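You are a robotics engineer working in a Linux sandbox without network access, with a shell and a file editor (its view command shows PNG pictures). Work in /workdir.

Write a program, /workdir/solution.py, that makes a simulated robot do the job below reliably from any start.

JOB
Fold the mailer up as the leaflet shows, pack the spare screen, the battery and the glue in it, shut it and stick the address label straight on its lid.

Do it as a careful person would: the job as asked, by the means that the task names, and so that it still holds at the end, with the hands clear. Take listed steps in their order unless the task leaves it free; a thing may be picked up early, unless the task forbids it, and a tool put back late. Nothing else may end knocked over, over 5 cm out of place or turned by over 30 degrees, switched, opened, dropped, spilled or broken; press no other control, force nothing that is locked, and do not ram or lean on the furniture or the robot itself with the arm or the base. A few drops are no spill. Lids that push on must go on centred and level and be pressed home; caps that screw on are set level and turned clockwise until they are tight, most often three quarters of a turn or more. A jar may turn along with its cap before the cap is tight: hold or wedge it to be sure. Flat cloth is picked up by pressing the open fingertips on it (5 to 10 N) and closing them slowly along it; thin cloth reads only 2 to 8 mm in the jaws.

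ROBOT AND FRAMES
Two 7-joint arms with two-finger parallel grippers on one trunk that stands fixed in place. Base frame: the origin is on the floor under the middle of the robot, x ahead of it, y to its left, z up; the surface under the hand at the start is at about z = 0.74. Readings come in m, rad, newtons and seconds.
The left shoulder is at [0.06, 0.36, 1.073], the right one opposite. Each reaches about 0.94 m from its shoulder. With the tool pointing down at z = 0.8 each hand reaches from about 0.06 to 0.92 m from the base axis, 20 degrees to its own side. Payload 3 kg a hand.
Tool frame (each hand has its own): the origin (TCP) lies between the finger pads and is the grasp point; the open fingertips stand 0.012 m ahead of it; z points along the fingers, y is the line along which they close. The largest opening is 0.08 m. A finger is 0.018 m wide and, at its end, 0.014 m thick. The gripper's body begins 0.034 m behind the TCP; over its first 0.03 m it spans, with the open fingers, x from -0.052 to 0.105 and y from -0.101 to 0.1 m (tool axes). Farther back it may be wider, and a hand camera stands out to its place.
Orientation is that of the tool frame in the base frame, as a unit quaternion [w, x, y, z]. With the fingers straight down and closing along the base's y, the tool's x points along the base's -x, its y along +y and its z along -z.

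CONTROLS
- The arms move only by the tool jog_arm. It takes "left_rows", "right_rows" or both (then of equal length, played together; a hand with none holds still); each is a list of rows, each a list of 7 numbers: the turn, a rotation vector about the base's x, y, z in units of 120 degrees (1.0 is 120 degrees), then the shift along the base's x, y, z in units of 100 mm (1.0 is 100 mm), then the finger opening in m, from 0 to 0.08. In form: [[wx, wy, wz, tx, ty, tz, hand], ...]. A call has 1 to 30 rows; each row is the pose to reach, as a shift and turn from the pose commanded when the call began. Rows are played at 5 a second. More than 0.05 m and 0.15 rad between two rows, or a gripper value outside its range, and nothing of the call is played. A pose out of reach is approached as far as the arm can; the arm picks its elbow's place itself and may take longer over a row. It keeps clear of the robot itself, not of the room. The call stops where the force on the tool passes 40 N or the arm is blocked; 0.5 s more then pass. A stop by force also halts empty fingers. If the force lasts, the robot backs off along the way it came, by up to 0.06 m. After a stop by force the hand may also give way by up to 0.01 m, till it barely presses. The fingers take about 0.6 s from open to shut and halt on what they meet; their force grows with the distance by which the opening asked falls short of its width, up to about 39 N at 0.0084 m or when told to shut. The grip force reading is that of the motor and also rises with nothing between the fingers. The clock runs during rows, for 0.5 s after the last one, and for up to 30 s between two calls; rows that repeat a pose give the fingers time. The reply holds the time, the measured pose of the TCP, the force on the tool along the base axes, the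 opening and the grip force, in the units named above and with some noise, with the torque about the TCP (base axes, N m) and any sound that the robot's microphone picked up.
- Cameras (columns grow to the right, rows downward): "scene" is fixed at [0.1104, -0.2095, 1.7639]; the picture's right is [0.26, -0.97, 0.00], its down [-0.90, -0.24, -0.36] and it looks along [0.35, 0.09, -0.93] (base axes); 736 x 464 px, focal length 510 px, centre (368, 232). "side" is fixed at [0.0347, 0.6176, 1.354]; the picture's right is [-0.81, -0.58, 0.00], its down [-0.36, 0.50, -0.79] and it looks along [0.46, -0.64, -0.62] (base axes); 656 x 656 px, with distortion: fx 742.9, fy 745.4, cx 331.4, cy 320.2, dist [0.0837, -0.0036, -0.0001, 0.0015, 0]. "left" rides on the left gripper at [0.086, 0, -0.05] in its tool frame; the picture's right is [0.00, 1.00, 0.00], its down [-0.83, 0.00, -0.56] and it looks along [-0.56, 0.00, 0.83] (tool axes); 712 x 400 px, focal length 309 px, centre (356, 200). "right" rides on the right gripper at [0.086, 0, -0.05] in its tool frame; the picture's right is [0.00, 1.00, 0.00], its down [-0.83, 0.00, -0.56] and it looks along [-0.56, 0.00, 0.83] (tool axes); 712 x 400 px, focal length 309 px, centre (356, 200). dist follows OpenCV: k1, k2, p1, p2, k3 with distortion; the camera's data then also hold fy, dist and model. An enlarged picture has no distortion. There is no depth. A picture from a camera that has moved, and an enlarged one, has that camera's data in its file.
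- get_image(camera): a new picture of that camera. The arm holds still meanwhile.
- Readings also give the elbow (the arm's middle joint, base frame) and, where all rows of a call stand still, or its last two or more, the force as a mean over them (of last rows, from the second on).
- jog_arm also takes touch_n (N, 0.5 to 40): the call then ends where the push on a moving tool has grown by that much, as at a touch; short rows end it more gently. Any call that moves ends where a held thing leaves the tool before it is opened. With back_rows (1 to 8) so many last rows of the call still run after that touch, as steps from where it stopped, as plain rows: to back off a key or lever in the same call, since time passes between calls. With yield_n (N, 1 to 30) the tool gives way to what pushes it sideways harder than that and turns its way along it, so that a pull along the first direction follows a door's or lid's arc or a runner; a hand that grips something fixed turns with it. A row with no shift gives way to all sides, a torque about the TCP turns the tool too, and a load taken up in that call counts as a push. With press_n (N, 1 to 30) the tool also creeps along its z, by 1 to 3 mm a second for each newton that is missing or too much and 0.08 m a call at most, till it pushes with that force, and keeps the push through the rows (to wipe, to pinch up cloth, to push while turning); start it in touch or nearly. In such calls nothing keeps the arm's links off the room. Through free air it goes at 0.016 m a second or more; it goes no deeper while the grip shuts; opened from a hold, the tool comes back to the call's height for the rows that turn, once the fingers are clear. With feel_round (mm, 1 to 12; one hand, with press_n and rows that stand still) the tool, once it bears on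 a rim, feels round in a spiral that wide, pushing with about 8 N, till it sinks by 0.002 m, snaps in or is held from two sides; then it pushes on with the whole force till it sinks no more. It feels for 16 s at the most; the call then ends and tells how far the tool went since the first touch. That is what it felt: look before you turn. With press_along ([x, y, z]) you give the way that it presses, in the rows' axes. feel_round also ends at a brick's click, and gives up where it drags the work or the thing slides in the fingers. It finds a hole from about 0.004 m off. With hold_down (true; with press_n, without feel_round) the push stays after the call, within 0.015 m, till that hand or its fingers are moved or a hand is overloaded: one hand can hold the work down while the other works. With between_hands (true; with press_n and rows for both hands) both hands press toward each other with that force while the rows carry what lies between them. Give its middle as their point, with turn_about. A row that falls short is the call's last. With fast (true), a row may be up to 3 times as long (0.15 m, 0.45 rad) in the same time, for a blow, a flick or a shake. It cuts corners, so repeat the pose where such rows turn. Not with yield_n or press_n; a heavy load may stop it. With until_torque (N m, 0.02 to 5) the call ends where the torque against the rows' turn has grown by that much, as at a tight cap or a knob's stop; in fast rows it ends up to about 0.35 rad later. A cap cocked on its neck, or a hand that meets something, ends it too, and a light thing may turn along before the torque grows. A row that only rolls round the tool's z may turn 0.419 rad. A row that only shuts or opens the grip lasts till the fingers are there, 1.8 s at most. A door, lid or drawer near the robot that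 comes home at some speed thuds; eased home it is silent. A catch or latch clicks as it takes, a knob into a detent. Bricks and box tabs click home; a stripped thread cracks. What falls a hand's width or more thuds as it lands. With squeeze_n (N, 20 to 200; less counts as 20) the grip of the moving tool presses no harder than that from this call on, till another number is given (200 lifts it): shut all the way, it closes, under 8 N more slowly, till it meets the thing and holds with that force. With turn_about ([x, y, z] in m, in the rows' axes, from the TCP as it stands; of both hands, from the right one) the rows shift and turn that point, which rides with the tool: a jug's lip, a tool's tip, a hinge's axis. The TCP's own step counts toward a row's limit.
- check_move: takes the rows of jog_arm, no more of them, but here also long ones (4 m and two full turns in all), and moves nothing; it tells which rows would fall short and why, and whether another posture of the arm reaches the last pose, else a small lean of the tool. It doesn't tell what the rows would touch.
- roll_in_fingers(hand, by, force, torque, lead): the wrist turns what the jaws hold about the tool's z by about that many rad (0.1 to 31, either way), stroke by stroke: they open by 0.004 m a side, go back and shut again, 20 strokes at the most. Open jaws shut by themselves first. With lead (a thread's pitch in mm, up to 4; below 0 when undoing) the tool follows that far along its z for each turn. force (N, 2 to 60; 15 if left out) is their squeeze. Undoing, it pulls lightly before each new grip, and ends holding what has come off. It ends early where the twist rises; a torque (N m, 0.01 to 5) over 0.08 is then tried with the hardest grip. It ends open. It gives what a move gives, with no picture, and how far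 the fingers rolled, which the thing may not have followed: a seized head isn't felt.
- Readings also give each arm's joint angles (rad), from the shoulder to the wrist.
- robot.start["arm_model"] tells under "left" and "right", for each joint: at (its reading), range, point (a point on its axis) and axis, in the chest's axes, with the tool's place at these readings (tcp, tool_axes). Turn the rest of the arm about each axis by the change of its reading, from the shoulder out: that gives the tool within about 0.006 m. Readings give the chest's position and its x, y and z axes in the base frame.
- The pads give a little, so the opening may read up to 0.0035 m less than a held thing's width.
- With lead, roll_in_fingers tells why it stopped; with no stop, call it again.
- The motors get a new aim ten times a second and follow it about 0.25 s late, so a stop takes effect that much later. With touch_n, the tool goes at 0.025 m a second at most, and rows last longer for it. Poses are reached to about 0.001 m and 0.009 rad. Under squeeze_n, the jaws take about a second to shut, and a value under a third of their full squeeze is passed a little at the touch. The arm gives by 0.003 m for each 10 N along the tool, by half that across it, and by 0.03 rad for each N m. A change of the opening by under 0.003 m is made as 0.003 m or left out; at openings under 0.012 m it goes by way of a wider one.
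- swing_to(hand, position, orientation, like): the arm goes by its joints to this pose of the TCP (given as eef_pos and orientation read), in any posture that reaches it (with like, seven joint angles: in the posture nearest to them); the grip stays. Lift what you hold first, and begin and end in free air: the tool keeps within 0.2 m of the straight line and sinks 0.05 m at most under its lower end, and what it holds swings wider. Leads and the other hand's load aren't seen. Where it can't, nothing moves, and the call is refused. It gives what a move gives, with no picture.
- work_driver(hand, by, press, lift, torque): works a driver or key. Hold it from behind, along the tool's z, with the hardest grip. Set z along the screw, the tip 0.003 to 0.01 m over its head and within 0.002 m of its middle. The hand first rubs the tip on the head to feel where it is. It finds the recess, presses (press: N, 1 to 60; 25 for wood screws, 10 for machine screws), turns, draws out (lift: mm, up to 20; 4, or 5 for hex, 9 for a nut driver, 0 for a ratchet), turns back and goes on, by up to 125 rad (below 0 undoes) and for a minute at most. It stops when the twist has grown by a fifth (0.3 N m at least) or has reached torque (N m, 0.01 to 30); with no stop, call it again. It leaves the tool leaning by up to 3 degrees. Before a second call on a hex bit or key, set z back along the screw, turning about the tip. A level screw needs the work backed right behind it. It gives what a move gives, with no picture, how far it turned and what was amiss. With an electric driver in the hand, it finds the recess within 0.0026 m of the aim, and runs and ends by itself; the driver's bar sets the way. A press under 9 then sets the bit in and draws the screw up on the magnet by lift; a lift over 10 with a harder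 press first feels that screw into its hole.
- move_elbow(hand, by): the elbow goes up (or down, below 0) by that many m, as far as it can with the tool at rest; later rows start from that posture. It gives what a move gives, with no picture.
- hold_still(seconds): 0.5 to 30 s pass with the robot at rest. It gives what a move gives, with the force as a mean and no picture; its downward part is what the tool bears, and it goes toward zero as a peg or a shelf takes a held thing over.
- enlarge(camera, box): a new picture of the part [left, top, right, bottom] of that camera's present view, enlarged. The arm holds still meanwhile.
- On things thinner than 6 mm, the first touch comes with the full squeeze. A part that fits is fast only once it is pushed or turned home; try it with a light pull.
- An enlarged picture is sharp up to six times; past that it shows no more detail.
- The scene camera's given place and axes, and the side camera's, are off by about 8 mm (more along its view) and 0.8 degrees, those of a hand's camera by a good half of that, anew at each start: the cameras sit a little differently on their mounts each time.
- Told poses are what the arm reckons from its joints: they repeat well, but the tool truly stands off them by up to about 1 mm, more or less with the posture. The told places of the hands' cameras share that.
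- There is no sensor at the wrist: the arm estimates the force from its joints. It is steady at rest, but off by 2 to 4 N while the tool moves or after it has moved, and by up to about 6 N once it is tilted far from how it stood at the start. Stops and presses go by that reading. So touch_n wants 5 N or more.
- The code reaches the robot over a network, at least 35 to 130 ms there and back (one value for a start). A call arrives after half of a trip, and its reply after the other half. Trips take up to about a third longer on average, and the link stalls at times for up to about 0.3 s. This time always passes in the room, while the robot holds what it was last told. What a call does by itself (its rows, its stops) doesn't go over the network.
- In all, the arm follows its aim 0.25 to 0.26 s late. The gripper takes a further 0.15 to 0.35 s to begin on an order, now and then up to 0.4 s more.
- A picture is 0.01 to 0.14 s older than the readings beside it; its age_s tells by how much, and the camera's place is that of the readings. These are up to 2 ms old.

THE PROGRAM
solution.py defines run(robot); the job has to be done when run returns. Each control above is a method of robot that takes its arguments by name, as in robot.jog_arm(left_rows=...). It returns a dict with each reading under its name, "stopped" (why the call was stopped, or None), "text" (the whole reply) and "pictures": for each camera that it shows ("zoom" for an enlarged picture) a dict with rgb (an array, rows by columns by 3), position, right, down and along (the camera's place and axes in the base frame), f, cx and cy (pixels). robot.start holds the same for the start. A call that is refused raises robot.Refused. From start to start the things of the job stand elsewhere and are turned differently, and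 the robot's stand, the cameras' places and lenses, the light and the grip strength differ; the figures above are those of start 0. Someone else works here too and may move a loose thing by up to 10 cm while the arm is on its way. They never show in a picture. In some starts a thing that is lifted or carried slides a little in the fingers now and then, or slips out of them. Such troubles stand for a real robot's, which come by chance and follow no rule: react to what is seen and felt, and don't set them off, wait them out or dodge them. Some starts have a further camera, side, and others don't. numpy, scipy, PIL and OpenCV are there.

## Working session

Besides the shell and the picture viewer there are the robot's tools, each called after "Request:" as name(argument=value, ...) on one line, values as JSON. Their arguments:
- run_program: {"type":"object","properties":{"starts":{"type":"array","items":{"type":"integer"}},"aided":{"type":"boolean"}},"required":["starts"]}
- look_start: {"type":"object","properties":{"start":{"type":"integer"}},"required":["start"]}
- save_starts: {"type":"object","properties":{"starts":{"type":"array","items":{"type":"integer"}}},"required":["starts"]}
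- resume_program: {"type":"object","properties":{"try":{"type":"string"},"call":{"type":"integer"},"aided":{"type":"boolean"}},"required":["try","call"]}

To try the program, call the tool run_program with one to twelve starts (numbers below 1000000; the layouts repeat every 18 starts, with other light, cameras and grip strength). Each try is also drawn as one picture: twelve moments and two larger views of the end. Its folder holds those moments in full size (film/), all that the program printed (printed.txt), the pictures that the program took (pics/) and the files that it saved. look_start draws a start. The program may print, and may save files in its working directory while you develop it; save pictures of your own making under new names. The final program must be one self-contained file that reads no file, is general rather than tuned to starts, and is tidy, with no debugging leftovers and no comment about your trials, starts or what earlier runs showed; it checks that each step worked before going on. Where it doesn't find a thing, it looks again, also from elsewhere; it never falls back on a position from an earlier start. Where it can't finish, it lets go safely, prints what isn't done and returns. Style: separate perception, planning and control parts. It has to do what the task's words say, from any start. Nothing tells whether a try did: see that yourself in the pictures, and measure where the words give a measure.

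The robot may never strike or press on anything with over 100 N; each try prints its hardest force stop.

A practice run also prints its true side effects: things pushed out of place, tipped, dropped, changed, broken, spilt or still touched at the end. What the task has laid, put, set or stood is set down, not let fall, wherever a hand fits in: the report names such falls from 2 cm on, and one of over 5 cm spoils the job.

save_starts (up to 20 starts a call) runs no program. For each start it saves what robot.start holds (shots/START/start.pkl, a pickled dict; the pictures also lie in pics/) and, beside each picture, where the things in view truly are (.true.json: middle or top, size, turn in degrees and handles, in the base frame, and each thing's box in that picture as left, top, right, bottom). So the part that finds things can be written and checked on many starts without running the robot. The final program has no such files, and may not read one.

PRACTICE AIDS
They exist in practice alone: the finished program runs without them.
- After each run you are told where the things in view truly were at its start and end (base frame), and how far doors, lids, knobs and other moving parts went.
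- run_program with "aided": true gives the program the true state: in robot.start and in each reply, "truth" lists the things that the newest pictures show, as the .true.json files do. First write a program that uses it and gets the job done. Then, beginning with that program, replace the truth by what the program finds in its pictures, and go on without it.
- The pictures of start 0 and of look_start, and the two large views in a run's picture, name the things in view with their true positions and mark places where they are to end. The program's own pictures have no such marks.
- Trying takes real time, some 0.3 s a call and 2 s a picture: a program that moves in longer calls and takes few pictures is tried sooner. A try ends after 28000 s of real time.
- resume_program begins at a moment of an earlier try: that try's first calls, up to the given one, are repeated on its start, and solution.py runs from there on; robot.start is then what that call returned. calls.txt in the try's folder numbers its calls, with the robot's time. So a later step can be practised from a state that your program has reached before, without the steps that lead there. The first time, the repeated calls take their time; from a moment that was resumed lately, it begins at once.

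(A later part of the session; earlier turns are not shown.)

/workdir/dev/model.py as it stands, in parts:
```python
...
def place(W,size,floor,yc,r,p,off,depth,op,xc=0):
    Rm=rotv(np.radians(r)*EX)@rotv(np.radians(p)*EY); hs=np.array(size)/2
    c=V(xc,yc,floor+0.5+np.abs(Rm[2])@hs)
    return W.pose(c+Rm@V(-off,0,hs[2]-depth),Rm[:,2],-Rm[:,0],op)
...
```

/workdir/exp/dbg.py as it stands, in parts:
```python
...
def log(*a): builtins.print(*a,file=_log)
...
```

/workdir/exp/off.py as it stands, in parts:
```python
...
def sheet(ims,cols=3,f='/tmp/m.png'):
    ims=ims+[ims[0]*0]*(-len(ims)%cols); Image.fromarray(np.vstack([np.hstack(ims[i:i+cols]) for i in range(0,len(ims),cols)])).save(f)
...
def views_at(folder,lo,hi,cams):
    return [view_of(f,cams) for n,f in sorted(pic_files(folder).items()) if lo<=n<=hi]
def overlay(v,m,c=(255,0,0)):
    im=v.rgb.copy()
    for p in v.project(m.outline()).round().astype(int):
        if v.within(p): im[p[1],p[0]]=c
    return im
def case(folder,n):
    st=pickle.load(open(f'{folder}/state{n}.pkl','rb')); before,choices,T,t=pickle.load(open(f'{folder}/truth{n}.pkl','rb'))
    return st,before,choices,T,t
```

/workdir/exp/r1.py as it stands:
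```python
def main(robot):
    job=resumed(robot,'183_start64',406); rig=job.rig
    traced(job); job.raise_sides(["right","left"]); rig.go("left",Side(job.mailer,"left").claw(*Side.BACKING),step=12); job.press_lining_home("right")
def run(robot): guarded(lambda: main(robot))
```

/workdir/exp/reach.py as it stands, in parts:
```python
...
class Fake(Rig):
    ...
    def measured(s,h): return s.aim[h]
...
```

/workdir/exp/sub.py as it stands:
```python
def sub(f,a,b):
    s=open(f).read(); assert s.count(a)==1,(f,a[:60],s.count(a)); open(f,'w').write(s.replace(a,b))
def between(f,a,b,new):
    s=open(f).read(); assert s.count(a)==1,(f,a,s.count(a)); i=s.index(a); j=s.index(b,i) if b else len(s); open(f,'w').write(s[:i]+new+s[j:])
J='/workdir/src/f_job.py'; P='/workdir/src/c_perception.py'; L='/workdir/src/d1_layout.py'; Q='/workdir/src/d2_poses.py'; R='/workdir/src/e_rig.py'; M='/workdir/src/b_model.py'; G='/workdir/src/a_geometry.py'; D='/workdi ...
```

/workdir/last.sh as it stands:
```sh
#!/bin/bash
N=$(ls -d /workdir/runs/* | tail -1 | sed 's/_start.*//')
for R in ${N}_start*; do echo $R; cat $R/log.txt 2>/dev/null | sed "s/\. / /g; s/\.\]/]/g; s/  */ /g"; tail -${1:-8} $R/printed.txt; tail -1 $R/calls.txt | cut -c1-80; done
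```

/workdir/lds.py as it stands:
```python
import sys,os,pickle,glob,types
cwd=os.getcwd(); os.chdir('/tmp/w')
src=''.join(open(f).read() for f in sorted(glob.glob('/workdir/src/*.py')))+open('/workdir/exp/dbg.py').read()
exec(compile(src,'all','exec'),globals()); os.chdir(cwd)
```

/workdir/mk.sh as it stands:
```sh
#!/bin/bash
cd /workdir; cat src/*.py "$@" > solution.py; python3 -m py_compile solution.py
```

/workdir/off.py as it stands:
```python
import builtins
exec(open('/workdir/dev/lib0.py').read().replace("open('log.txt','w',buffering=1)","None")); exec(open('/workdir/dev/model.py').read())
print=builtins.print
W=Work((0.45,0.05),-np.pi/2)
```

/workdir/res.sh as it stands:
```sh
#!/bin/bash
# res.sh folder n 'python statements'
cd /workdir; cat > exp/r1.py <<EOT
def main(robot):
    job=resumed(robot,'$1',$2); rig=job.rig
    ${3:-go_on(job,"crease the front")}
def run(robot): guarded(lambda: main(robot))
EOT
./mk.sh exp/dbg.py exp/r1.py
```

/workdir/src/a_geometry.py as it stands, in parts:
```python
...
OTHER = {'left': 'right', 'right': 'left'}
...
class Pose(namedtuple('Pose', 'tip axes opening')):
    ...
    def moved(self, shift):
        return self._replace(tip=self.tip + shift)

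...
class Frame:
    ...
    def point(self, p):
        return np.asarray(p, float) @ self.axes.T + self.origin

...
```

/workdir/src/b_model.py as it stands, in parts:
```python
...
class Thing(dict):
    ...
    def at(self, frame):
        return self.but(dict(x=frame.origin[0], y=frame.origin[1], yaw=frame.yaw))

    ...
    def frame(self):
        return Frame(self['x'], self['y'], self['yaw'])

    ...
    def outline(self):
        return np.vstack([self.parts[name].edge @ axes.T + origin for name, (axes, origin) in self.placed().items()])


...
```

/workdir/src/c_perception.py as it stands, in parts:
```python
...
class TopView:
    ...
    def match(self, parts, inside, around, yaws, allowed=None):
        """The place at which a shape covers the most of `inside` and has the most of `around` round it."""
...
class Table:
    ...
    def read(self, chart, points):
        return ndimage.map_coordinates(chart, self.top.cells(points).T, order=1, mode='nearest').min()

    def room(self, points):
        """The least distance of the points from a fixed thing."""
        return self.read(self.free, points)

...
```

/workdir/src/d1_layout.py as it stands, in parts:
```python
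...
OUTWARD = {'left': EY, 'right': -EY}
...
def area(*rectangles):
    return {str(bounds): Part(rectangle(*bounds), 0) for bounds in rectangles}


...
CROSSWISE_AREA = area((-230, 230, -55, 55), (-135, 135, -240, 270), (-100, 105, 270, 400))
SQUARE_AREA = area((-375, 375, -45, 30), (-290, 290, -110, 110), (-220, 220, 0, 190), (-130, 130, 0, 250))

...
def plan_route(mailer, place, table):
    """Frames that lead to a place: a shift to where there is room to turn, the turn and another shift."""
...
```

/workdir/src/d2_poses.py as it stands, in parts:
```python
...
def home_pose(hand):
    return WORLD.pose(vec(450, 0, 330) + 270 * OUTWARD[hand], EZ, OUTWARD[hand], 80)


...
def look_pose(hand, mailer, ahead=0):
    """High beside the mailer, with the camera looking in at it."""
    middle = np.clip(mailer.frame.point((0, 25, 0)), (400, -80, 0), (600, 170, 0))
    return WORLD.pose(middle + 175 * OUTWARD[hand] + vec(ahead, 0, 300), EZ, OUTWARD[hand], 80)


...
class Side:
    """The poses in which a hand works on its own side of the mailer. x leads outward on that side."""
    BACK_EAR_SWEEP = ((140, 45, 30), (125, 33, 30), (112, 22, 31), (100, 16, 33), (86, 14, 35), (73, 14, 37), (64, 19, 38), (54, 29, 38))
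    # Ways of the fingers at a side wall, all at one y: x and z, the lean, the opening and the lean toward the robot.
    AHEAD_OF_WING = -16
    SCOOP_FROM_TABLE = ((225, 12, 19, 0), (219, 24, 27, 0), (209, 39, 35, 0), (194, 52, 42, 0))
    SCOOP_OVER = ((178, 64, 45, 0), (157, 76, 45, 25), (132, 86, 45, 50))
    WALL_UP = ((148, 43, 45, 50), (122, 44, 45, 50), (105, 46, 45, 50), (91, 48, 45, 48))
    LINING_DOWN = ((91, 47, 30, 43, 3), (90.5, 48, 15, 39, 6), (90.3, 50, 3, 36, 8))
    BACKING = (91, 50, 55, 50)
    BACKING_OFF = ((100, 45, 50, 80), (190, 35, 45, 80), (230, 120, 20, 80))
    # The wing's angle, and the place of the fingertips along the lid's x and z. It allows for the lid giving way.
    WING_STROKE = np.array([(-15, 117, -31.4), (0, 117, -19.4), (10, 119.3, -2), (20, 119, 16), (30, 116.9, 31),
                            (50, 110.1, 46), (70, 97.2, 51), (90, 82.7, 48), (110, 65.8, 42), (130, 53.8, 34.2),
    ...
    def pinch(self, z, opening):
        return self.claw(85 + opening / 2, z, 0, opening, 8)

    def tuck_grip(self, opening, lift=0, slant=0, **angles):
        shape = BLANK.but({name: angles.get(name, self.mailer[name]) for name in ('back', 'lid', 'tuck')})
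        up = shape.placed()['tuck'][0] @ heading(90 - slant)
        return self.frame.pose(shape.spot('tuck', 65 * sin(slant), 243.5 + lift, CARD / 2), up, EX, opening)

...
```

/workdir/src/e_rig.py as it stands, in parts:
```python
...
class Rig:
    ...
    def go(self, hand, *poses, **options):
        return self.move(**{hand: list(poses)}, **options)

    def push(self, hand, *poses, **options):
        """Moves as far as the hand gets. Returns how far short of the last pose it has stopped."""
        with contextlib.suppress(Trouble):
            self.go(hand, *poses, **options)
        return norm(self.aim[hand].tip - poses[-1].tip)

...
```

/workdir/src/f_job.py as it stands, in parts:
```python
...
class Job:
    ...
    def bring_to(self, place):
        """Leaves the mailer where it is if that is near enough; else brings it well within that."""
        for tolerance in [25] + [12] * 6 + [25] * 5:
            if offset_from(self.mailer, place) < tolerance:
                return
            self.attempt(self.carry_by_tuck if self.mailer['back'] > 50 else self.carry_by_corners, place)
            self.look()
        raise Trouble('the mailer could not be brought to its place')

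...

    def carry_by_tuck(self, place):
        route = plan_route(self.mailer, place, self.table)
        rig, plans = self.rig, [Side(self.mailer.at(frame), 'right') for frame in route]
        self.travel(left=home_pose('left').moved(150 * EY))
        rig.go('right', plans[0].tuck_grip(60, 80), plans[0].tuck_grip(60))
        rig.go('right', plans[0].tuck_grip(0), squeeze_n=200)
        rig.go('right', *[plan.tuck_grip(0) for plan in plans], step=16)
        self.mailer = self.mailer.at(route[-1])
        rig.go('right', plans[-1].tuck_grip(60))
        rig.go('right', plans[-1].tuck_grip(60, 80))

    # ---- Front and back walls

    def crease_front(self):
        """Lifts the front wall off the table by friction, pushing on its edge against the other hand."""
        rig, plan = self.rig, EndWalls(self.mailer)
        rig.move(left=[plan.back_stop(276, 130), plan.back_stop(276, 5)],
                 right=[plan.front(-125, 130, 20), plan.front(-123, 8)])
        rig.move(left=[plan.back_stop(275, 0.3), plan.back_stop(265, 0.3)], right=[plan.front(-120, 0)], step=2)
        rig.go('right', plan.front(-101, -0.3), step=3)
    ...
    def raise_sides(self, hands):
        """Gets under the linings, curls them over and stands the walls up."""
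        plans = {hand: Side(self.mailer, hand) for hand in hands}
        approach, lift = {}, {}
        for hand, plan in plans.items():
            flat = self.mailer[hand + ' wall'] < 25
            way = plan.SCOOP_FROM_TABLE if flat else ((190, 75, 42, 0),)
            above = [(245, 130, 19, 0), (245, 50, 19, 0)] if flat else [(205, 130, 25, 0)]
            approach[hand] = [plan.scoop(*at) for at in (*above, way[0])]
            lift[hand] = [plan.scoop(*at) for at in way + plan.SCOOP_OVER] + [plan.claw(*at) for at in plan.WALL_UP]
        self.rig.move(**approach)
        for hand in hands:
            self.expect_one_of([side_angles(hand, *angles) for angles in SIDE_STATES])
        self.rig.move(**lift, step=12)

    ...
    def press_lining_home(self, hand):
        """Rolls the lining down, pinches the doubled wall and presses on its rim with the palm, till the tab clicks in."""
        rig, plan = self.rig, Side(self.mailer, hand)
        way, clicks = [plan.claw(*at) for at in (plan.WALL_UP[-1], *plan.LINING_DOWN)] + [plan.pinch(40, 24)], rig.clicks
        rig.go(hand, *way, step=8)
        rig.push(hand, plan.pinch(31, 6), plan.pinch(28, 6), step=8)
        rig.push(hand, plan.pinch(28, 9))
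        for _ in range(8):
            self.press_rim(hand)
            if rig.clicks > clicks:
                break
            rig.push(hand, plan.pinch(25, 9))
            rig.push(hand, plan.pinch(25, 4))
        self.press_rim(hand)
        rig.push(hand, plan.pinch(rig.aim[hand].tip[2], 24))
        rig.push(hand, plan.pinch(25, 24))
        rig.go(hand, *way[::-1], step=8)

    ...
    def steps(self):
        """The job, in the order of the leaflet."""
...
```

Request:
resume_program(try="183_start64", call=440)

```text
start 64: the program ran to its end; ended at 899 s after 2 calls; force stops 0; side effects: order mailer right side is still touched; order mailer right inner is still touched; order mailer left side is still touched; order mailer left inner is still touched; picture: runs/189_start64/film.png
truly, at the start (base frame, m): mailer middle [0.455, 0.001, 0.741], turned -151.0 degrees; spare screen middle [0.39, 0.249, 0.748], turned -26.0 degrees; mailer inside top [0.457, -0.002, 0.743], turned -151.0 degrees; battery middle [0.448, 0.439, 0.748], turned 153.0 degrees; glue middle [0.692, 0.268, 0.749], turned -177.0 degrees; address label middle [0.389, -0.336, 0.815], turned -65.0 degrees; mailer left lid wing middle [0.621, -0.092, 0.741], turned to 0.0 degrees (shut 90.0, open 0.0); mailer lid middle [0.533, -0.14, 0.741], turned to -0.0 degrees (shut 90.0, open 0.0); mailer tuck flap middle [0.569, -0.207, 0.741], turned to -0.0 degrees (shut 90.0, open 0.0); mailer leaflet middle [0.84, -0.047, 0.873], turned -86.0 degrees; mailer left back ear middle [0.587, -0.018, 0.741], turned to 0.0 degrees (shut 90.0, open 0.0); mailer back wall middle [0.495, -0.07, 0.741], turned to -0.0 degrees (shut 90.0, open 0.0); mailer right lid wing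 middle [0.444, -0.188, 0.741], turned to 0.0 degrees (shut 90.0, open 0.0); mailer left outer wall middle [0.562, 0.059, 0.741], turned to -0.0 degrees (shut 90.0, open 0.0); mailer right back ear middle [0.4, -0.12, 0.741], turned to 0.0 degrees (shut 90.0, open 0.0); mailer left wall top middle [0.593, 0.077, 0.741], turned to -0.0 degrees (shut 90.0, open 0.0)
truly, at the end (base frame, m): mailer middle [0.481, 0.136, 0.741], turned -90.0 degrees; spare screen middle [0.62, 0.62, 0.748], turned 0.0 degrees; battery middle [0.441, 0.6, 0.748], turned -179.0 degrees; glue middle [0.642, 0.5, 0.749], turned -180.0 degrees; address label middle [0.389, -0.336, 0.815], turned -65.0 degrees; mailer right front ear middle [0.453, 0.051, 0.773], turned to 89.5 degrees (shut 90.0, open 0.0); mailer right inner wall middle [0.481, 0.054, 0.775], turned to 90.8 degrees (shut 90.0, open 0.0); mailer right outer wall middle [0.481, 0.048, 0.774], turned to 90.0 degrees (shut 90.0, open 0.0); mailer left wall top middle [0.48, 0.227, 0.81], turned to 4.1 degrees (shut 90.0, open 0.0); mailer left inner wall middle [0.48, 0.2, 0.829], turned to 58.0 degrees (shut 90.0, open 0.0); mailer right wall top middle [0.481, 0.051, 0.807], turned to 89.6 degrees (shut 90.0, open 0.0); mailer left front ear middle [0.452, 0.22, 0.773], turned to 90.8 degrees (shut 90.0, open 0.0); mailer left outer wall middle [0.48, 0.226, 0.774], turned to 87.3 degrees (shut 90.0, open 0.0); mailer right back ear middle [0.509, 0.051, 0.773], turned to 89.5 degrees (shut 90.0, open 0.0); mailer left lid wing middle [0.527, 0.237, 0.853], turned to -0.0 degrees (shut 90.0, open 0.0); mailer front wall middle [0.431, 0.136, 0.774], turned to 89.5 degrees (shut 90.0, open 0.0)
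truly, parts that move: mailer left lid wing turns from 90 (shut) to 0 (open) degrees: 0 at the start, 0 to 0 on the way, -0 at the end; mailer lid turns from 90 (shut) to 0 (open) degrees: -0 at the start, -0 to -0 on the way, -0 at the end; mailer tuck flap turns from 90 (shut) to 0 (open) degrees: -0 at the start, -0 to -0 on the way, -0 at the end; mailer left back ear turns from 90 (shut) to 0 (open) degrees: 0 at the start, 0 to 0 on the way, 0 at the end; mailer back wall turns from 90 (shut) to 0 (open) degrees: -0 at the start, -0 to -0 on the way, -0 at the end; mailer right lid wing turns from 90 (shut) to 0 (open) degrees: 0 at the start, 0 to 0 on the way, 0 at the end; mailer left outer wall turns from 90 (shut) to 0 (open) degrees: -0 at the start, -0 to 88.2 on the way, 87.3 at the end; mailer right back ear turns from 90 (shut) to 0 (open) degrees: 0 at the start, 0 to 90 on the way, 89.5 at the end
```

Request:
resume_program(try="183_start64", call=462)

```text
start 64: the program ran to its end; ended at 922 s after 2 calls; force stops 0; side effects: order mailer right side is still touched; order mailer right inner is still touched; order mailer left inner is still touched; order mailer right roll is still touched; picture: runs/190_start64/film.png
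truly, at the start (base frame, m): mailer middle [0.455, 0.001, 0.741], turned -151.0 degrees; spare screen middle [0.39, 0.249, 0.748], turned -26.0 degrees; mailer inside top [0.457, -0.002, 0.743], turned -151.0 degrees; battery middle [0.448, 0.439, 0.748], turned 153.0 degrees; glue middle [0.692, 0.268, 0.749], turned -177.0 degrees; address label middle [0.389, -0.336, 0.815], turned -65.0 degrees; mailer left lid wing middle [0.621, -0.092, 0.741], turned to 0.0 degrees (shut 90.0, open 0.0); mailer lid middle [0.533, -0.14, 0.741], turned to -0.0 degrees (shut 90.0, open 0.0); mailer tuck flap middle [0.569, -0.207, 0.741], turned to -0.0 degrees (shut 90.0, open 0.0); mailer leaflet middle [0.84, -0.047, 0.873], turned -86.0 degrees; mailer left back ear middle [0.587, -0.018, 0.741], turned to 0.0 degrees (shut 90.0, open 0.0); mailer back wall middle [0.495, -0.07, 0.741], turned to -0.0 degrees (shut 90.0, open 0.0); mailer right lid wing middle [0.444, -0.188, 0.741], turned to 0.0 degrees (shut 90.0, open 0.0); mailer left outer wall middle [0.562, 0.059, 0.741], turned to -0.0 degrees (shut 90.0, open 0.0); mailer right back ear middle [0.4, -0.12, 0.741], turned to 0.0 degrees (shut 90.0, open 0.0); mailer left wall top middle [0.593, 0.077, 0.741], turned to -0.0 degrees (shut 90.0, open 0.0)
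truly, at the end (base frame, m): mailer middle [0.481, 0.134, 0.744], turned -90.0 degrees; spare screen middle [0.62, 0.62, 0.748], turned 0.0 degrees; battery middle [0.441, 0.6, 0.748], turned -179.0 degrees; glue middle [0.642, 0.5, 0.749], turned -180.0 degrees; address label middle [0.389, -0.336, 0.815], turned -65.0 degrees; mailer right front ear middle [0.453, 0.049, 0.776], turned to 89.4 degrees (shut 90.0, open 0.0); mailer right inner wall middle [0.481, 0.053, 0.778], turned to 93.3 degrees (shut 90.0, open 0.0); mailer right outer wall middle [0.481, 0.046, 0.777], turned to 89.6 degrees (shut 90.0, open 0.0); mailer left wall top middle [0.481, 0.227, 0.812], turned to 5.0 degrees (shut 90.0, open 0.0); mailer left inner wall middle [0.481, 0.199, 0.83], turned to 60.1 degrees (shut 90.0, open 0.0); mailer right wall top middle [0.481, 0.05, 0.81], turned to 87.1 degrees (shut 90.0, open 0.0); mailer left front ear middle [0.453, 0.219, 0.774], turned to 90.8 degrees (shut 90.0, open 0.0); mailer left outer wall middle [0.481, 0.225, 0.776], turned to 86.7 degrees (shut 90.0, open 0.0); mailer right back ear middle [0.51, 0.05, 0.776], turned to 89.4 degrees (shut 90.0, open 0.0); mailer left lid wing middle [0.528, 0.236, 0.855], turned to -0.0 degrees (shut 90.0, open 0.0); mailer front wall middle [0.432, 0.135, 0.776], turned to 89.5 degrees (shut 90.0, open 0.0)
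truly, parts that move: mailer left lid wing turns from 90 (shut) to 0 (open) degrees: 0 at the start, 0 to 0 on the way, -0 at the end; mailer lid turns from 90 (shut) to 0 (open) degrees: -0 at the start, -0 to -0 on the way, -0 at the end; mailer tuck flap turns from 90 (shut) to 0 (open) degrees: -0 at the start, -0 to -0 on the way, -0 at the end; mailer left back ear turns from 90 (shut) to 0 (open) degrees: 0 at the start, 0 to 0 on the way, 0 at the end; mailer back wall turns from 90 (shut) to 0 (open) degrees: -0 at the start, -0 to -0 on the way, -0 at the end; mailer right lid wing turns from 90 (shut) to 0 (open) degrees: 0 at the start, 0 to 0 on the way, 0 at the end; mailer left outer wall turns from 90 (shut) to 0 (open) degrees: -0 at the start, -0 to 87.3 on the way, 86.7 at the end; mailer right back ear turns from 90 (shut) to 0 (open) degrees: 0 at the start, 0 to 89.5 on the way, 89.4 at the end
```

Request:
resume_program(try="183_start64", call=466)

```text
start 64: the program ran to its end; ended at 926 s after 2 calls; force stops 0; side effects: order mailer left inner is still touched; picture: runs/191_start64/film.png
truly, at the start (base frame, m): mailer middle [0.455, 0.001, 0.741], turned -151.0 degrees; spare screen middle [0.39, 0.249, 0.748], turned -26.0 degrees; mailer inside top [0.457, -0.002, 0.743], turned -151.0 degrees; battery middle [0.448, 0.439, 0.748], turned 153.0 degrees; glue middle [0.692, 0.268, 0.749], turned -177.0 degrees; address label middle [0.389, -0.336, 0.815], turned -65.0 degrees; mailer left lid wing middle [0.621, -0.092, 0.741], turned to 0.0 degrees (shut 90.0, open 0.0); mailer lid middle [0.533, -0.14, 0.741], turned to -0.0 degrees (shut 90.0, open 0.0); mailer tuck flap middle [0.569, -0.207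, 0.741], turned to -0.0 degrees (shut 90.0, open 0.0); mailer leaflet middle [0.84, -0.047, 0.873], turned -86.0 degrees; mailer left back ear middle [0.587, -0.018, 0.741], turned to 0.0 degrees (shut 90.0, open 0.0); mailer back wall middle [0.495, -0.07, 0.741], turned to -0.0 degrees (shut 90.0, open 0.0); mailer right lid wing middle [0.444, -0.188, 0.741], turned to 0.0 degrees (shut 90.0, open 0.0); mailer left outer wall middle [0.562, 0.059, 0.741], turned to -0.0 degrees (shut 90.0, open 0.0); mailer right back ear middle [0.4, -0.12, 0.741], turned to 0.0 degrees (shut 90.0, open 0.0); mailer left wall top middle [0.593, 0.077, 0.741], turned to -0.0 degrees (shut 90.0, open 0.0)
truly, at the end (base frame, m): mailer middle [0.481, 0.134, 0.741], turned -90.0 degrees; spare screen middle [0.62, 0.62, 0.748], turned 0.0 degrees; battery middle [0.441, 0.6, 0.748], turned -179.0 degrees; glue middle [0.642, 0.5, 0.749], turned -180.0 degrees; address label middle [0.389, -0.336, 0.815], turned -65.0 degrees; mailer right front ear middle [0.454, 0.049, 0.773], turned to 89.4 degrees (shut 90.0, open 0.0); mailer left wall top middle [0.481, 0.227, 0.81], turned to 4.6 degrees (shut 90.0, open 0.0); mailer right inner wall middle [0.481, 0.053, 0.775], turned to 93.3 degrees (shut 90.0, open 0.0); mailer right outer wall middle [0.481, 0.046, 0.774], turned to 89.6 degrees (shut 90.0, open 0.0); mailer right wall top middle [0.481, 0.049, 0.807], turned to 86.0 degrees (shut 90.0, open 0.0); mailer left inner wall middle [0.481, 0.2, 0.829], turned to 59.0 degrees (shut 90.0, open 0.0); mailer left front ear middle [0.453, 0.219, 0.773], turned to 90.8 degrees (shut 90.0, open 0.0); mailer left outer wall middle [0.481, 0.225, 0.774], turned to 85.5 degrees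 (shut 90.0, open 0.0); mailer right back ear middle [0.51, 0.049, 0.773], turned to 89.4 degrees (shut 90.0, open 0.0); mailer left lid wing middle [0.527, 0.235, 0.853], turned to -0.0 degrees (shut 90.0, open 0.0); mailer front wall middle [0.432, 0.134, 0.774], turned to 89.5 degrees (shut 90.0, open 0.0)
truly, parts that move: mailer left lid wing turns from 90 (shut) to 0 (open) degrees: 0 at the start, 0 to 0 on the way, -0 at the end; mailer lid turns from 90 (shut) to 0 (open) degrees: -0 at the start, -0 to -0 on the way, -0 at the end; mailer tuck flap turns from 90 (shut) to 0 (open) degrees: -0 at the start, -0 to -0 on the way, -0 at the end; mailer left back ear turns from 90 (shut) to 0 (open) degrees: 0 at the start, 0 to 0 on the way, 0 at the end; mailer back wall turns from 90 (shut) to 0 (open) degrees: -0 at the start, -0 to -0 on the way, -0 at the end; mailer right lid wing turns from 90 (shut) to 0 (open) degrees: 0 at the start, 0 to 0 on the way, 0 at the end; mailer left outer wall turns from 90 (shut) to 0 (open) degrees: -0 at the start, -0 to 86.7 on the way, 85.5 at the end; mailer right back ear turns from 90 (shut) to 0 (open) degrees: 0 at the start, 0 to 89.4 on the way, 89.4 at the end
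```

Request:
resume_program(try="183_start64", call=467)

```text
start 64: the program ran to its end; ended at 929 s after 2 calls; force stops 0; side effects: order mailer right side is still touched; order mailer left side is still touched; order mailer left inner is still touched; picture: runs/192_start64/film.png
truly, at the start (base frame, m): mailer middle [0.455, 0.001, 0.741], turned -151.0 degrees; spare screen middle [0.39, 0.249, 0.748], turned -26.0 degrees; mailer inside top [0.457, -0.002, 0.743], turned -151.0 degrees; battery middle [0.448, 0.439, 0.748], turned 153.0 degrees; glue middle [0.692, 0.268, 0.749], turned -177.0 degrees; address label middle [0.389, -0.336, 0.815], turned -65.0 degrees; mailer left lid wing middle [0.621, -0.092, 0.741], turned to 0.0 degrees (shut 90.0, open 0.0); mailer lid middle [0.533, -0.14, 0.741], turned to -0.0 degrees (shut 90.0, open 0.0); mailer tuck flap middle [0.569, -0.207, 0.741], turned to -0.0 degrees (shut 90.0, open 0.0); mailer leaflet middle [0.84, -0.047, 0.873], turned -86.0 degrees; mailer left back ear middle [0.587, -0.018, 0.741], turned to 0.0 degrees (shut 90.0, open 0.0); mailer back wall middle [0.495, -0.07, 0.741], turned to -0.0 degrees (shut 90.0, open 0.0); mailer right lid wing middle [0.444, -0.188, 0.741], turned to 0.0 degrees (shut 90.0, open 0.0); mailer left outer wall middle [0.562, 0.059, 0.741], turned to -0.0 degrees (shut 90.0, open 0.0); mailer right back ear middle [0.4, -0.12, 0.741], turned to 0.0 degrees (shut 90.0, open 0.0); mailer left wall top middle [0.593, 0.077, 0.741], turned to -0.0 degrees (shut 90.0, open 0.0)
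truly, at the end (base frame, m): mailer middle [0.481, 0.135, 0.741], turned -90.0 degrees; spare screen middle [0.62, 0.62, 0.748], turned 0.0 degrees; mailer inside top [0.485, 0.135, 0.743], turned -90.0 degrees; battery middle [0.441, 0.6, 0.748], turned -179.0 degrees; glue middle [0.642, 0.5, 0.749], turned -180.0 degrees; address label middle [0.389, -0.336, 0.815], turned -65.0 degrees; mailer left wall top middle [0.481, 0.228, 0.81], turned to 4.2 degrees (shut 90.0, open 0.0); mailer right wall top middle [0.481, 0.049, 0.807], turned to 85.5 degrees (shut 90.0, open 0.0); mailer left inner wall middle [0.481, 0.201, 0.829], turned to 60.0 degrees (shut 90.0, open 0.0); mailer left front ear middle [0.453, 0.219, 0.773], turned to 90.8 degrees (shut 90.0, open 0.0); mailer left outer wall middle [0.481, 0.225, 0.774], turned to 85.5 degrees (shut 90.0, open 0.0); mailer right front ear middle [0.454, 0.049, 0.773], turned to 89.4 degrees (shut 90.0, open 0.0); mailer right inner wall middle [0.481, 0.053, 0.775], turned to 93.9 degrees (shut 90.0, open 0.0); mailer right outer wall middle [0.481, 0.046, 0.774], turned to 89.6 degrees (shut 90.0, open 0.0); mailer left back ear middle [0.509, 0.22, 0.773], turned to 89.1 degrees (shut 90.0, open 0.0); mailer right back ear middle [0.51, 0.049, 0.773], turned to 89.4 degrees (shut 90.0, open 0.0)
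truly, parts that move: mailer left lid wing turns from 90 (shut) to 0 (open) degrees: 0 at the start, 0 to 0 on the way, -0 at the end; mailer lid turns from 90 (shut) to 0 (open) degrees: -0 at the start, -0 to -0 on the way, -0 at the end; mailer tuck flap turns from 90 (shut) to 0 (open) degrees: -0 at the start, -0 to -0 on the way, -0 at the end; mailer left back ear turns from 90 (shut) to 0 (open) degrees: 0 at the start, 0 to 89.1 on the way, 89.1 at the end; mailer back wall turns from 90 (shut) to 0 (open) degrees: -0 at the start, -0 to -0 on the way, -0 at the end; mailer right lid wing turns from 90 (shut) to 0 (open) degrees: 0 at the start, 0 to 0 on the way, 0 at the end; mailer left outer wall turns from 90 (shut) to 0 (open) degrees: -0 at the start, -0 to 86.7 on the way, 85.5 at the end; mailer right back ear turns from 90 (shut) to 0 (open) degrees: 0 at the start, 0 to 89.5 on the way, 89.4 at the end
```

```bash
cd /workdir; python3 -c "
from PIL import Image
a=[Image.open('runs/183_start64/film/'+f) for f in ('08_836s.png','09_976s.png')]
im=Image.new('RGB',(sum(i.width for i in a),a[0].height)); x=0
for i in a: im.paste(i,(x,0)); x+=i.width
im.save('/tmp/m.png')"; head -3 runs/183_start64/calls.txt; grep -v "jog_arm\|get_image\|hold_still\|swing_to" runs/183_start64/calls.txt | head; grep -c . runs/183_start66/log.txt; grep -c "STOP" runs/18[3]_start*/log.txt runs/179_start*/log.txt
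```

```text
1 1.1 s hold_still
2 3.9 s jog_arm
3 4.0 s get_image
72
runs/183_start63/log.txt:18
runs/183_start64/log.txt:0
runs/183_start65/log.txt:0
runs/183_start66/log.txt:1
runs/183_start68/log.txt:1
runs/183_start69/log.txt:4
runs/179_start54/log.txt:3
runs/179_start55/log.txt:3
runs/179_start56/log.txt:3
runs/179_start58/log.txt:2
runs/179_start59/log.txt:0
runs/179_start61/log.txt:1
```

View /tmp/m.png

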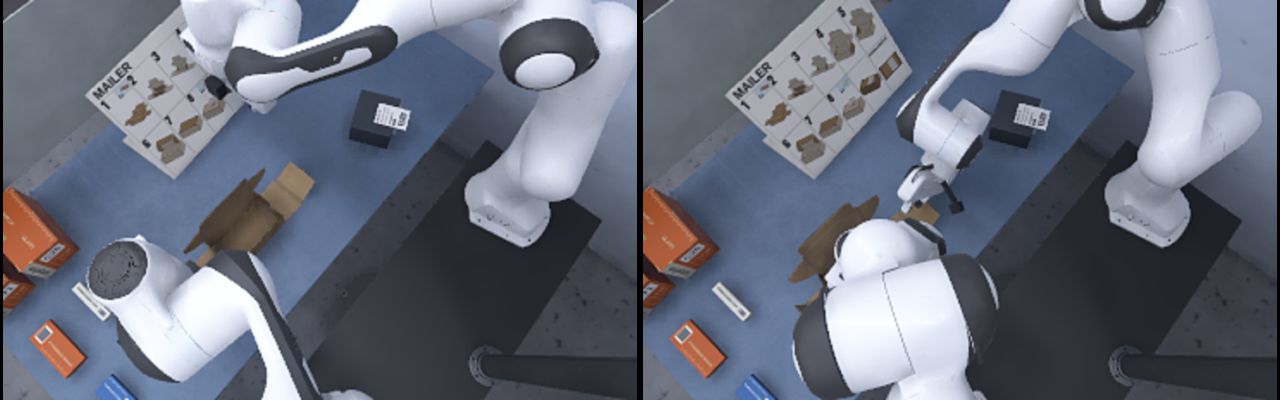

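```bash
cd /workdir; cat > /tmp/g.py <<'E'
import glob,re
for f in sorted(glob.glob('runs/1[5-8]*_start*/log.txt')):
    prev=None; steps=[]
    for l in open(f):
        m=re.match(r'#(\d+) look (-?\d+),(-?\d+),(-?\d+)',l)
        if m:
            p=tuple(map(int,m.groups()[1:]))
            if prev and max(abs(p[0]-prev[0]),abs(p[1]-prev[1]))>22 and not any('carry' in s for s in steps): print(f[5:-8],m.group(1),prev,p,steps[:3])
            prev=p; steps=[]
        elif l.startswith('#'): steps.append(' '.join(l.split()[1:]))
        if 'located' in l and int(l.split('moved ')[1].split()[0])>25: print('   ',f[5:-8],l.strip()[:80])
E
python3 /tmp/g.py | cut -c1-170 | tail -50; python3 - <<'E'
exec(open('/workdir/exp/off.py').read())
st,before,choices,T,t=case('/workdir/runs/183_start64',537)
vs=views_at('/workdir/runs/183_start64',528,537,st['cameras']); print(len(vs),T)
sheet([overlay(v,st['mailer']) for v in vs[-4:]],2)
E
```

```text
    161_start10 located #11 battery moved 82 err [-8.  6.  0.]
    161_start10 located #40 glue moved 30 err [ 4. -7. 11.]
    161_start10 located #44 glue moved 32 err [ 1.  3. -0.]
    161_start3 located #36 spare screen moved 79 err [ 3. -2. -0.]
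    168_start10 located #11 battery moved 250 err [-0. -0. -0.]
    169_start33 located #506 glue moved 267 err [ 1.  2. -0.]
    175_start39 located #64 battery moved 93 err [ 7. -1.  0.]
    175_start52 located #512 spare screen moved 90 err [5. 4. 3.]
    179_start54 located #542 glue moved 268 err [ 0. -0.  0.]
    179_start58 located #46 spare screen moved 72 err [ 4.  1. -0.]
    179_start61 located #22 battery moved 62 err [ 2. -0. -0.]
    183_start63 located #28 glue moved 118 err [-88.  79.  -0.]
    183_start63 located #655 spare screen moved 30 err [9. 5. 0.]
    183_start63 located #709 spare screen moved 31 err [10.  4.  0.]
    183_start63 located #720 spare screen moved 27 err [9. 4. 0.]
    183_start63 located #731 spare screen moved 28 err [10.  4.  0.]
    183_start63 located #759 spare screen moved 30 err [9. 4. 0.]
    183_start63 located #770 spare screen moved 31 err [10.  4.  0.]
    183_start63 located #824 spare screen moved 30 err [10.  4.  0.]
    183_start63 located #835 spare screen moved 27 err [9. 4. 0.]
    183_start63 located #846 spare screen moved 28 err [9. 4. 0.]
    183_start63 located #857 spare screen moved 29 err [8. 4. 0.]
183_start64 537 (475, 136, -90) (450, 305, -92) ['lock_sides', 'raise_sides', 'press_lining_home right']
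    183_start66 located #22 battery moved 97 err [-1.  3.  0.]
    183_start68 located #49 glue moved 337 err [ 103. -321.  -77.]
4 {'left wing': -0.0, 'lid': 5.0, 'tuck': 10.3, 'left back ear': 69.8, 'back': 78.8, 'right wing': 0.0, 'right back ear': 81.5, 'left front ear': 79.2, 'front': 80.3, 'right lining': 23.0, 'left lining': 68.7, 'right front ear': 91.3}
```

View /tmp/m.png

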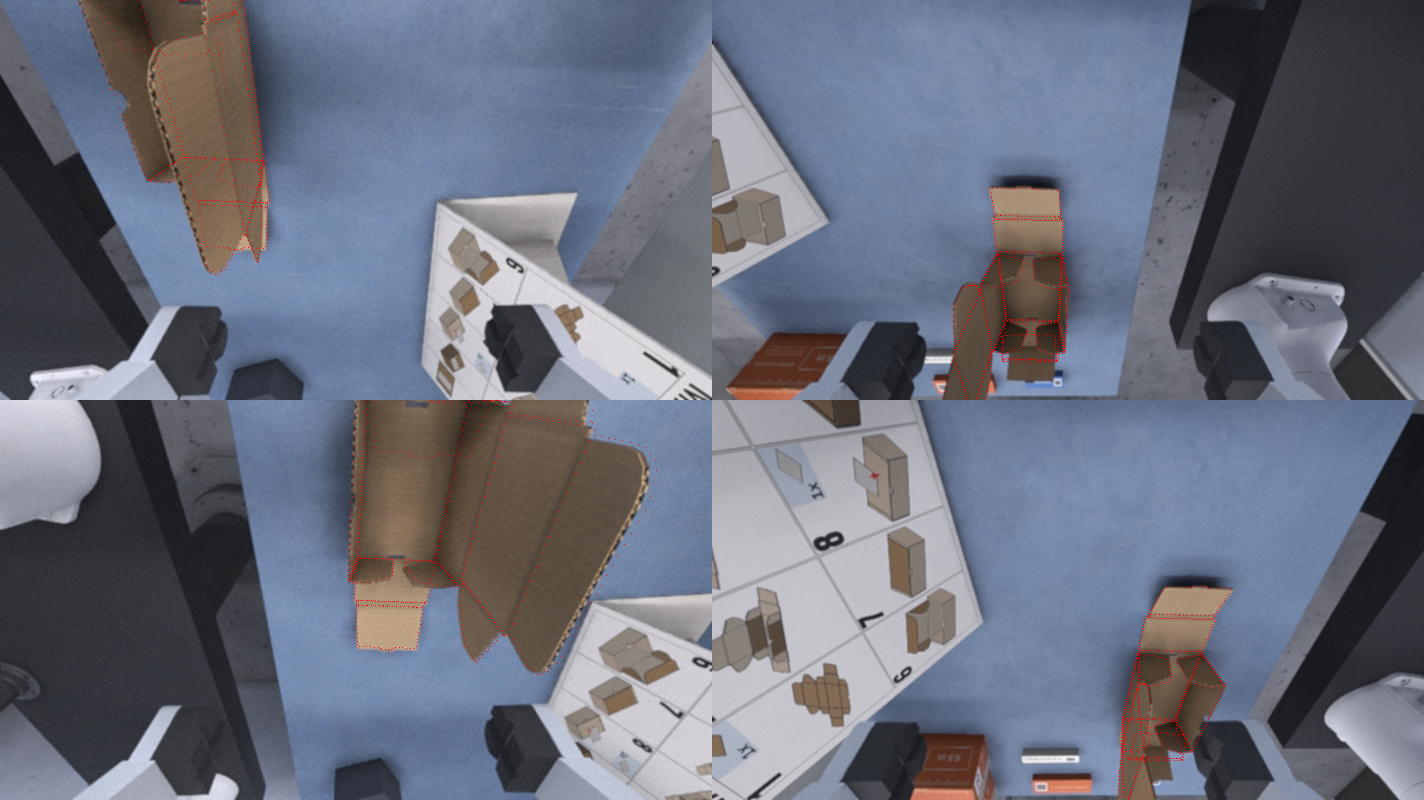

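```bash
cd /workdir; paste <(cut -d' ' -f1,2,4 runs/183_start64/calls.txt) <(cut -d' ' -f2 runs/192_start64/calls.txt) | awk 'NR%40==0 || (NR>400 && NR<414) || (NR>460 && NR<469) {printf "%s:%s/%s ", $1,$2,$4}'; echo; python3 - <<'E'
exec(open('/workdir/exp/off.py').read())
import json
print(os.listdir('/workdir/runs/183_start64/film')[:20])
E
grep -n "heard" runs/183_start6*/log.txt | cut -c1-100 | head -20
```

```text
40:66.9/66.9 80:128.8/128.8 120:190.5/190.5 160:249.9/249.9 200:316.6/316.6 240:410.5/410.5 280:499.6/499.6 320:623.7/623.7 360:755.1/755.1 400:833.1/833.1 401:833.2/833.2 402:833.3/833.3 403:835.6/835.6 404:835.7/835.7 405:835.8/835.8 406:838.9/838.9 407:843.3/843.3 408:848.5/848.5 409:849.5/849.5 410:852.6/852.6 411:853.8/853.8 412:855.2/855.2 413:856.0/856.0 440:885.8/885.8 461:909.1/909.1 462:910.7/921.3 463:911.8/922.4 464:912.6/923.2 465:913.6/924.4 466:914.4/925.2 467:917.8/928.5 468:919.0/928.6 480:934.6/ 520:980.5/ 560:1060.0/ 600:1126.8/ 640:1197.0/ 680:1277.3/ 720:1341.8/ 
['04_203s.png', '07_676s.png', '06_475s.png', '10_1202s.png', '00_0s.png', '01_38s.png', '11_1384s.png', '09_976s.png', '05_284s.png', '08_836s.png', '03_129s.png', '02_88s.png']
runs/183_start63/log.txt:49:  #381 heard: click
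runs/183_start63/log.txt:53:  #397 heard: click
runs/183_start66/log.txt:45:  #390 heard: click
runs/183_start66/log.txt:49:  #406 heard: click
runs/183_start68/log.txt:39:  #327 heard: click
runs/183_start68/log.txt:43:  #353 heard: click
runs/183_start69/log.txt:40:  #315 heard: click
runs/183_start69/log.txt:44:  #337 heard: click
```

```bash
cd /workdir; ./res.sh 183_start64 406 'job.mailer["y"]-=3; stepwise(job); job.raise_sides(["right","left"])'
```

```text
(no output)
```

Request:
resume_program(try="183_start64", call=406, aided=true)

```text
start 64: the program ran to its end; ended at 853 s after 3 calls; force stops 1, the hardest at 40 N; side effects: order label feed is still touched; picture: runs/193_start64/film.png
truly, at the start (base frame, m): mailer middle [0.455, 0.001, 0.741], turned -151.0 degrees; spare screen middle [0.39, 0.249, 0.748], turned -26.0 degrees; mailer inside top [0.457, -0.002, 0.743], turned -151.0 degrees; battery middle [0.448, 0.439, 0.748], turned 153.0 degrees; glue middle [0.692, 0.268, 0.749], turned -177.0 degrees; address label middle [0.389, -0.336, 0.815], turned -65.0 degrees; mailer left lid wing middle [0.621, -0.092, 0.741], turned to 0.0 degrees (shut 90.0, open 0.0); mailer lid middle [0.533, -0.14, 0.741], turned to -0.0 degrees (shut 90.0, open 0.0); mailer tuck flap middle [0.569, -0.207, 0.741], turned to -0.0 degrees (shut 90.0, open 0.0); mailer leaflet middle [0.84, -0.047, 0.873], turned -86.0 degrees; mailer left back ear middle [0.587, -0.018, 0.741], turned to 0.0 degrees (shut 90.0, open 0.0); mailer back wall middle [0.495, -0.07, 0.741], turned to -0.0 degrees (shut 90.0, open 0.0); mailer right lid wing middle [0.444, -0.188, 0.741], turned to 0.0 degrees (shut 90.0, open 0.0); mailer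 left outer wall middle [0.562, 0.059, 0.741], turned to -0.0 degrees (shut 90.0, open 0.0); mailer right back ear middle [0.4, -0.12, 0.741], turned to 0.0 degrees (shut 90.0, open 0.0); mailer left wall top middle [0.593, 0.077, 0.741], turned to -0.0 degrees (shut 90.0, open 0.0)
truly, at the end (base frame, m): mailer middle [0.477, 0.137, 0.742], turned -90.0 degrees; spare screen middle [0.62, 0.62, 0.748], turned 0.0 degrees; mailer inside top [0.481, 0.137, 0.743], turned -90.0 degrees; battery middle [0.441, 0.6, 0.748], turned -179.0 degrees; glue middle [0.642, 0.5, 0.749], turned -180.0 degrees; address label middle [0.389, -0.336, 0.815], turned -65.0 degrees; mailer left inner wall middle [0.475, 0.325, 0.757], turned to 29.4 degrees (shut 90.0, open 0.0); mailer right inner wall middle [0.478, -0.051, 0.756], turned to 28.3 degrees (shut 90.0, open 0.0); mailer left wall top middle [0.476, 0.294, 0.742], turned to -0.3 degrees (shut 90.0, open 0.0); mailer right wall top middle [0.478, -0.02, 0.742], turned to -1.1 degrees (shut 90.0, open 0.0); mailer left outer wall middle [0.476, 0.258, 0.742], turned to 0.0 degrees (shut 90.0, open 0.0); mailer right outer wall middle [0.478, 0.016, 0.742], turned to 0.1 degrees (shut 90.0, open 0.0); mailer left front ear middle [0.448, 0.221, 0.773], turned to 91.1 degrees (shut 90.0, open 0.0); mailer left lid wing middle [0.522, 0.238, 0.853], turned to -0.0 degrees (shut 90.0, open 0.0); mailer left back ear middle [0.504, 0.222, 0.773], turned to 89.0 degrees (shut 90.0, open 0.0); mailer right front ear middle [0.45, 0.052, 0.773], turned to 91.5 degrees (shut 90.0, open 0.0)
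truly, parts that move: mailer left lid wing turns from 90 (shut) to 0 (open) degrees: 0 at the start, 0 to 0 on the way, -0 at the end; mailer lid turns from 90 (shut) to 0 (open) degrees: -0 at the start, -0 to 5.8 on the way, 5.8 at the end; mailer tuck flap turns from 90 (shut) to 0 (open) degrees: -0 at the start, -0 to 10.2 on the way, 10.2 at the end; mailer left back ear turns from 90 (shut) to 0 (open) degrees: 0 at the start, 0 to 89 on the way, 89 at the end; mailer back wall turns from 90 (shut) to 0 (open) degrees: -0 at the start, -0 to -0 on the way, -0 at the end; mailer right lid wing turns from 90 (shut) to 0 (open) degrees: 0 at the start, 0 to 0 on the way, 0 at the end; mailer left outer wall turns from 90 (shut) to 0 (open) degrees: -0 at the start, -0 to -0 on the way, 0 at the end; mailer right back ear turns from 90 (shut) to 0 (open) degrees: 0 at the start, 0 to 0 on the way, 0 at the end
```

```bash
cd /workdir; ./last.sh 3 | cut -c1-200 | tail -12
```

```text
/workdir/runs/193_start64
#407 raise_sides
#408 l[258 -16 126] r[258 -16 126] F~87 B~90 box[-4 2 2]y-0t0 Lfe=91 Lbe=89 Liw=29 Riw=28 
 #409 STOP stopped in row 3 (right hand): the force on the tool passed its limit at 40 N (the readings are from after the stop); the commande
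#409 l[258 -16 46] r[258 -16 46] F~88 B~90 box[-4 2 2]y-0t0 Lfe=91 Lbe=89 Liw=29 Riw=28 Rfe=92 
TROUBLE a move was cut short: stopped in row 3 (right hand): the force on the tool passed its limit at 40 N
409 852.9 s jog_arm
```

```bash
cd /workdir; python3 - <<'E'
exec(open('/workdir/exp/sub.py').read())
sub(Q,"SCOOP_FROM_TABLE = ((225, 12, 19, 0), (219, 24, 27, 0), (209, 39, 35, 0), (194, 52, 42, 0))","SCOOP_FROM_TABLE = ((228, 12, 8, 0), (215, 19, 15, 0), (205, 34, 26, 0), (193, 50, 38, 0))")
sub(J,"above = [(245, 130, 19, 0), (245, 50, 19, 0)] if flat","above = [(236, 130, 4, 0), (236, 45, 4, 0)] if flat")
sub(L,"area((-375, 375, -45, 30)","area((-360, 360, -45, 30)")
sub(J,"""        for tolerance in [25] + [12] * 6 + [25] * 5:
""","""        slack = np.clip(self.table.room(place.outline()), 12, 25)
        for tolerance in [slack] + [12] * 6 + [25] * 5:
""")
between(J,"    def carry_by_tuck(self, place):","    # ---- Front and back walls",'''    def carry_by_tuck(self, place):
        rig, hand = self.rig, 'left' if self.mailer['y'] > 220 else 'right'
        route = plan_route(self.mailer, place, self.table)
        plans = [Side(self.mailer.at(frame), hand) for frame in route]
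        rig.go(OTHER[hand], home_pose(OTHER[hand]).moved(-150 * OUTWARD[hand]))
        rig.go(hand, plans[0].tuck_grip(60, 80), plans[0].tuck_grip(60))
        rig.go(hand, plans[0].tuck_grip(0), squeeze_n=200)
        rig.go(hand, *[plan.tuck_grip(0) for plan in plans], step=16)
        self.mailer = self.mailer.at(route[-1])
        rig.go(hand, plans[-1].tuck_grip(60))
        rig.go(hand, plans[-1].tuck_grip(60, 80))

''')
sub(Q,"middle = np.clip(mailer.frame.point((0, 25, 0)), (400, -80, 0), (600, 170, 0))","low, high = (-80, 350) if hand == 'left' else (-250, 170)\n    middle = np.clip(mailer.frame.point((0, 25, 0)), (400, low, 0), (600, high, 0))")
sub(J,"""        rig.push(hand, plan.pinch(31, 6), plan.pinch(28, 6), step=8)
""","""        rig.push(hand, plan.pinch(31, 6), plan.pinch(28, 6), step=8)
        log('pinch',rig.measured(hand).opening)
""")
E
./res.sh 183_start64 406 'job.mailer["y"]-=4; stepwise(job); job.raise_sides(["right","left"])'
```

```text
(no output)
```

Request:
resume_program(try="183_start64", call=406, aided=true)

```text
start 64: the program ran to its end; ended at 867 s after 15 calls; force stops 0; side effects: order mailer right side is still touched; order mailer right inner is still touched; order mailer left side is still touched; order mailer left inner is still touched; picture: runs/194_start64/film.png
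truly, at the start (base frame, m): mailer middle [0.455, 0.001, 0.741], turned -151.0 degrees; spare screen middle [0.39, 0.249, 0.748], turned -26.0 degrees; mailer inside top [0.457, -0.002, 0.743], turned -151.0 degrees; battery middle [0.448, 0.439, 0.748], turned 153.0 degrees; glue middle [0.692, 0.268, 0.749], turned -177.0 degrees; address label middle [0.389, -0.336, 0.815], turned -65.0 degrees; mailer left lid wing middle [0.621, -0.092, 0.741], turned to 0.0 degrees (shut 90.0, open 0.0); mailer lid middle [0.533, -0.14, 0.741], turned to -0.0 degrees (shut 90.0, open 0.0); mailer tuck flap middle [0.569, -0.207, 0.741], turned to -0.0 degrees (shut 90.0, open 0.0); mailer leaflet middle [0.84, -0.047, 0.873], turned -86.0 degrees; mailer left back ear middle [0.587, -0.018, 0.741], turned to 0.0 degrees (shut 90.0, open 0.0); mailer back wall middle [0.495, -0.07, 0.741], turned to -0.0 degrees (shut 90.0, open 0.0); mailer right lid wing middle [0.444, -0.188, 0.741], turned to 0.0 degrees (shut 90.0, open 0.0); mailer left outer wall middle [0.562, 0.059, 0.741], turned to -0.0 degrees (shut 90.0, open 0.0); mailer right back ear middle [0.4, -0.12, 0.741], turned to 0.0 degrees (shut 90.0, open 0.0); mailer left wall top middle [0.593, 0.077, 0.741], turned to -0.0 degrees (shut 90.0, open 0.0)
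truly, at the end (base frame, m): mailer middle [0.478, 0.134, 0.741], turned -90.0 degrees; spare screen middle [0.62, 0.62, 0.748], turned 0.0 degrees; mailer inside top [0.482, 0.134, 0.743], turned -90.0 degrees; battery middle [0.441, 0.6, 0.748], turned -179.0 degrees; glue middle [0.642, 0.5, 0.749], turned -180.0 degrees; address label middle [0.389, -0.336, 0.815], turned -65.0 degrees; mailer left wall top middle [0.478, 0.222, 0.81], turned to 6.2 degrees (shut 90.0, open 0.0); mailer right wall top middle [0.479, 0.04, 0.81], turned to 6.0 degrees (shut 90.0, open 0.0); mailer right inner wall middle [0.478, 0.071, 0.819], turned to 78.0 degrees (shut 90.0, open 0.0); mailer left inner wall middle [0.478, 0.19, 0.82], turned to 70.7 degrees (shut 90.0, open 0.0); mailer right front ear middle [0.451, 0.049, 0.773], turned to 91.5 degrees (shut 90.0, open 0.0); mailer left front ear middle [0.45, 0.218, 0.773], turned to 91.1 degrees (shut 90.0, open 0.0); mailer right outer wall middle [0.479, 0.043, 0.774], turned to 84.7 degrees (shut 90.0, open 0.0); mailer left outer wall middle [0.478, 0.222, 0.774], turned to 90.2 degrees (shut 90.0, open 0.0); mailer left back ear middle [0.507, 0.219, 0.774], turned to 89.8 degrees (shut 90.0, open 0.0); mailer right back ear middle [0.508, 0.049, 0.774], turned to 88.6 degrees (shut 90.0, open 0.0)
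truly, parts that move: mailer left lid wing turns from 90 (shut) to 0 (open) degrees: 0 at the start, 0 to 0 on the way, -0 at the end; mailer lid turns from 90 (shut) to 0 (open) degrees: -0 at the start, -0 to 5.8 on the way, 5.8 at the end; mailer tuck flap turns from 90 (shut) to 0 (open) degrees: -0 at the start, -0 to 10.2 on the way, 10.2 at the end; mailer left back ear turns from 90 (shut) to 0 (open) degrees: 0 at the start, 0 to 90.2 on the way, 89.8 at the end; mailer back wall turns from 90 (shut) to 0 (open) degrees: -0 at the start, -0 to -0 on the way, -0 at the end; mailer right lid wing turns from 90 (shut) to 0 (open) degrees: 0 at the start, 0 to 0 on the way, 0 at the end; mailer left outer wall turns from 90 (shut) to 0 (open) degrees: -0 at the start, -0 to 90.3 on the way, 90.2 at the end; mailer right back ear turns from 90 (shut) to 0 (open) degrees: 0 at the start, 0 to 88.6 on the way, 88.6 at the end
```

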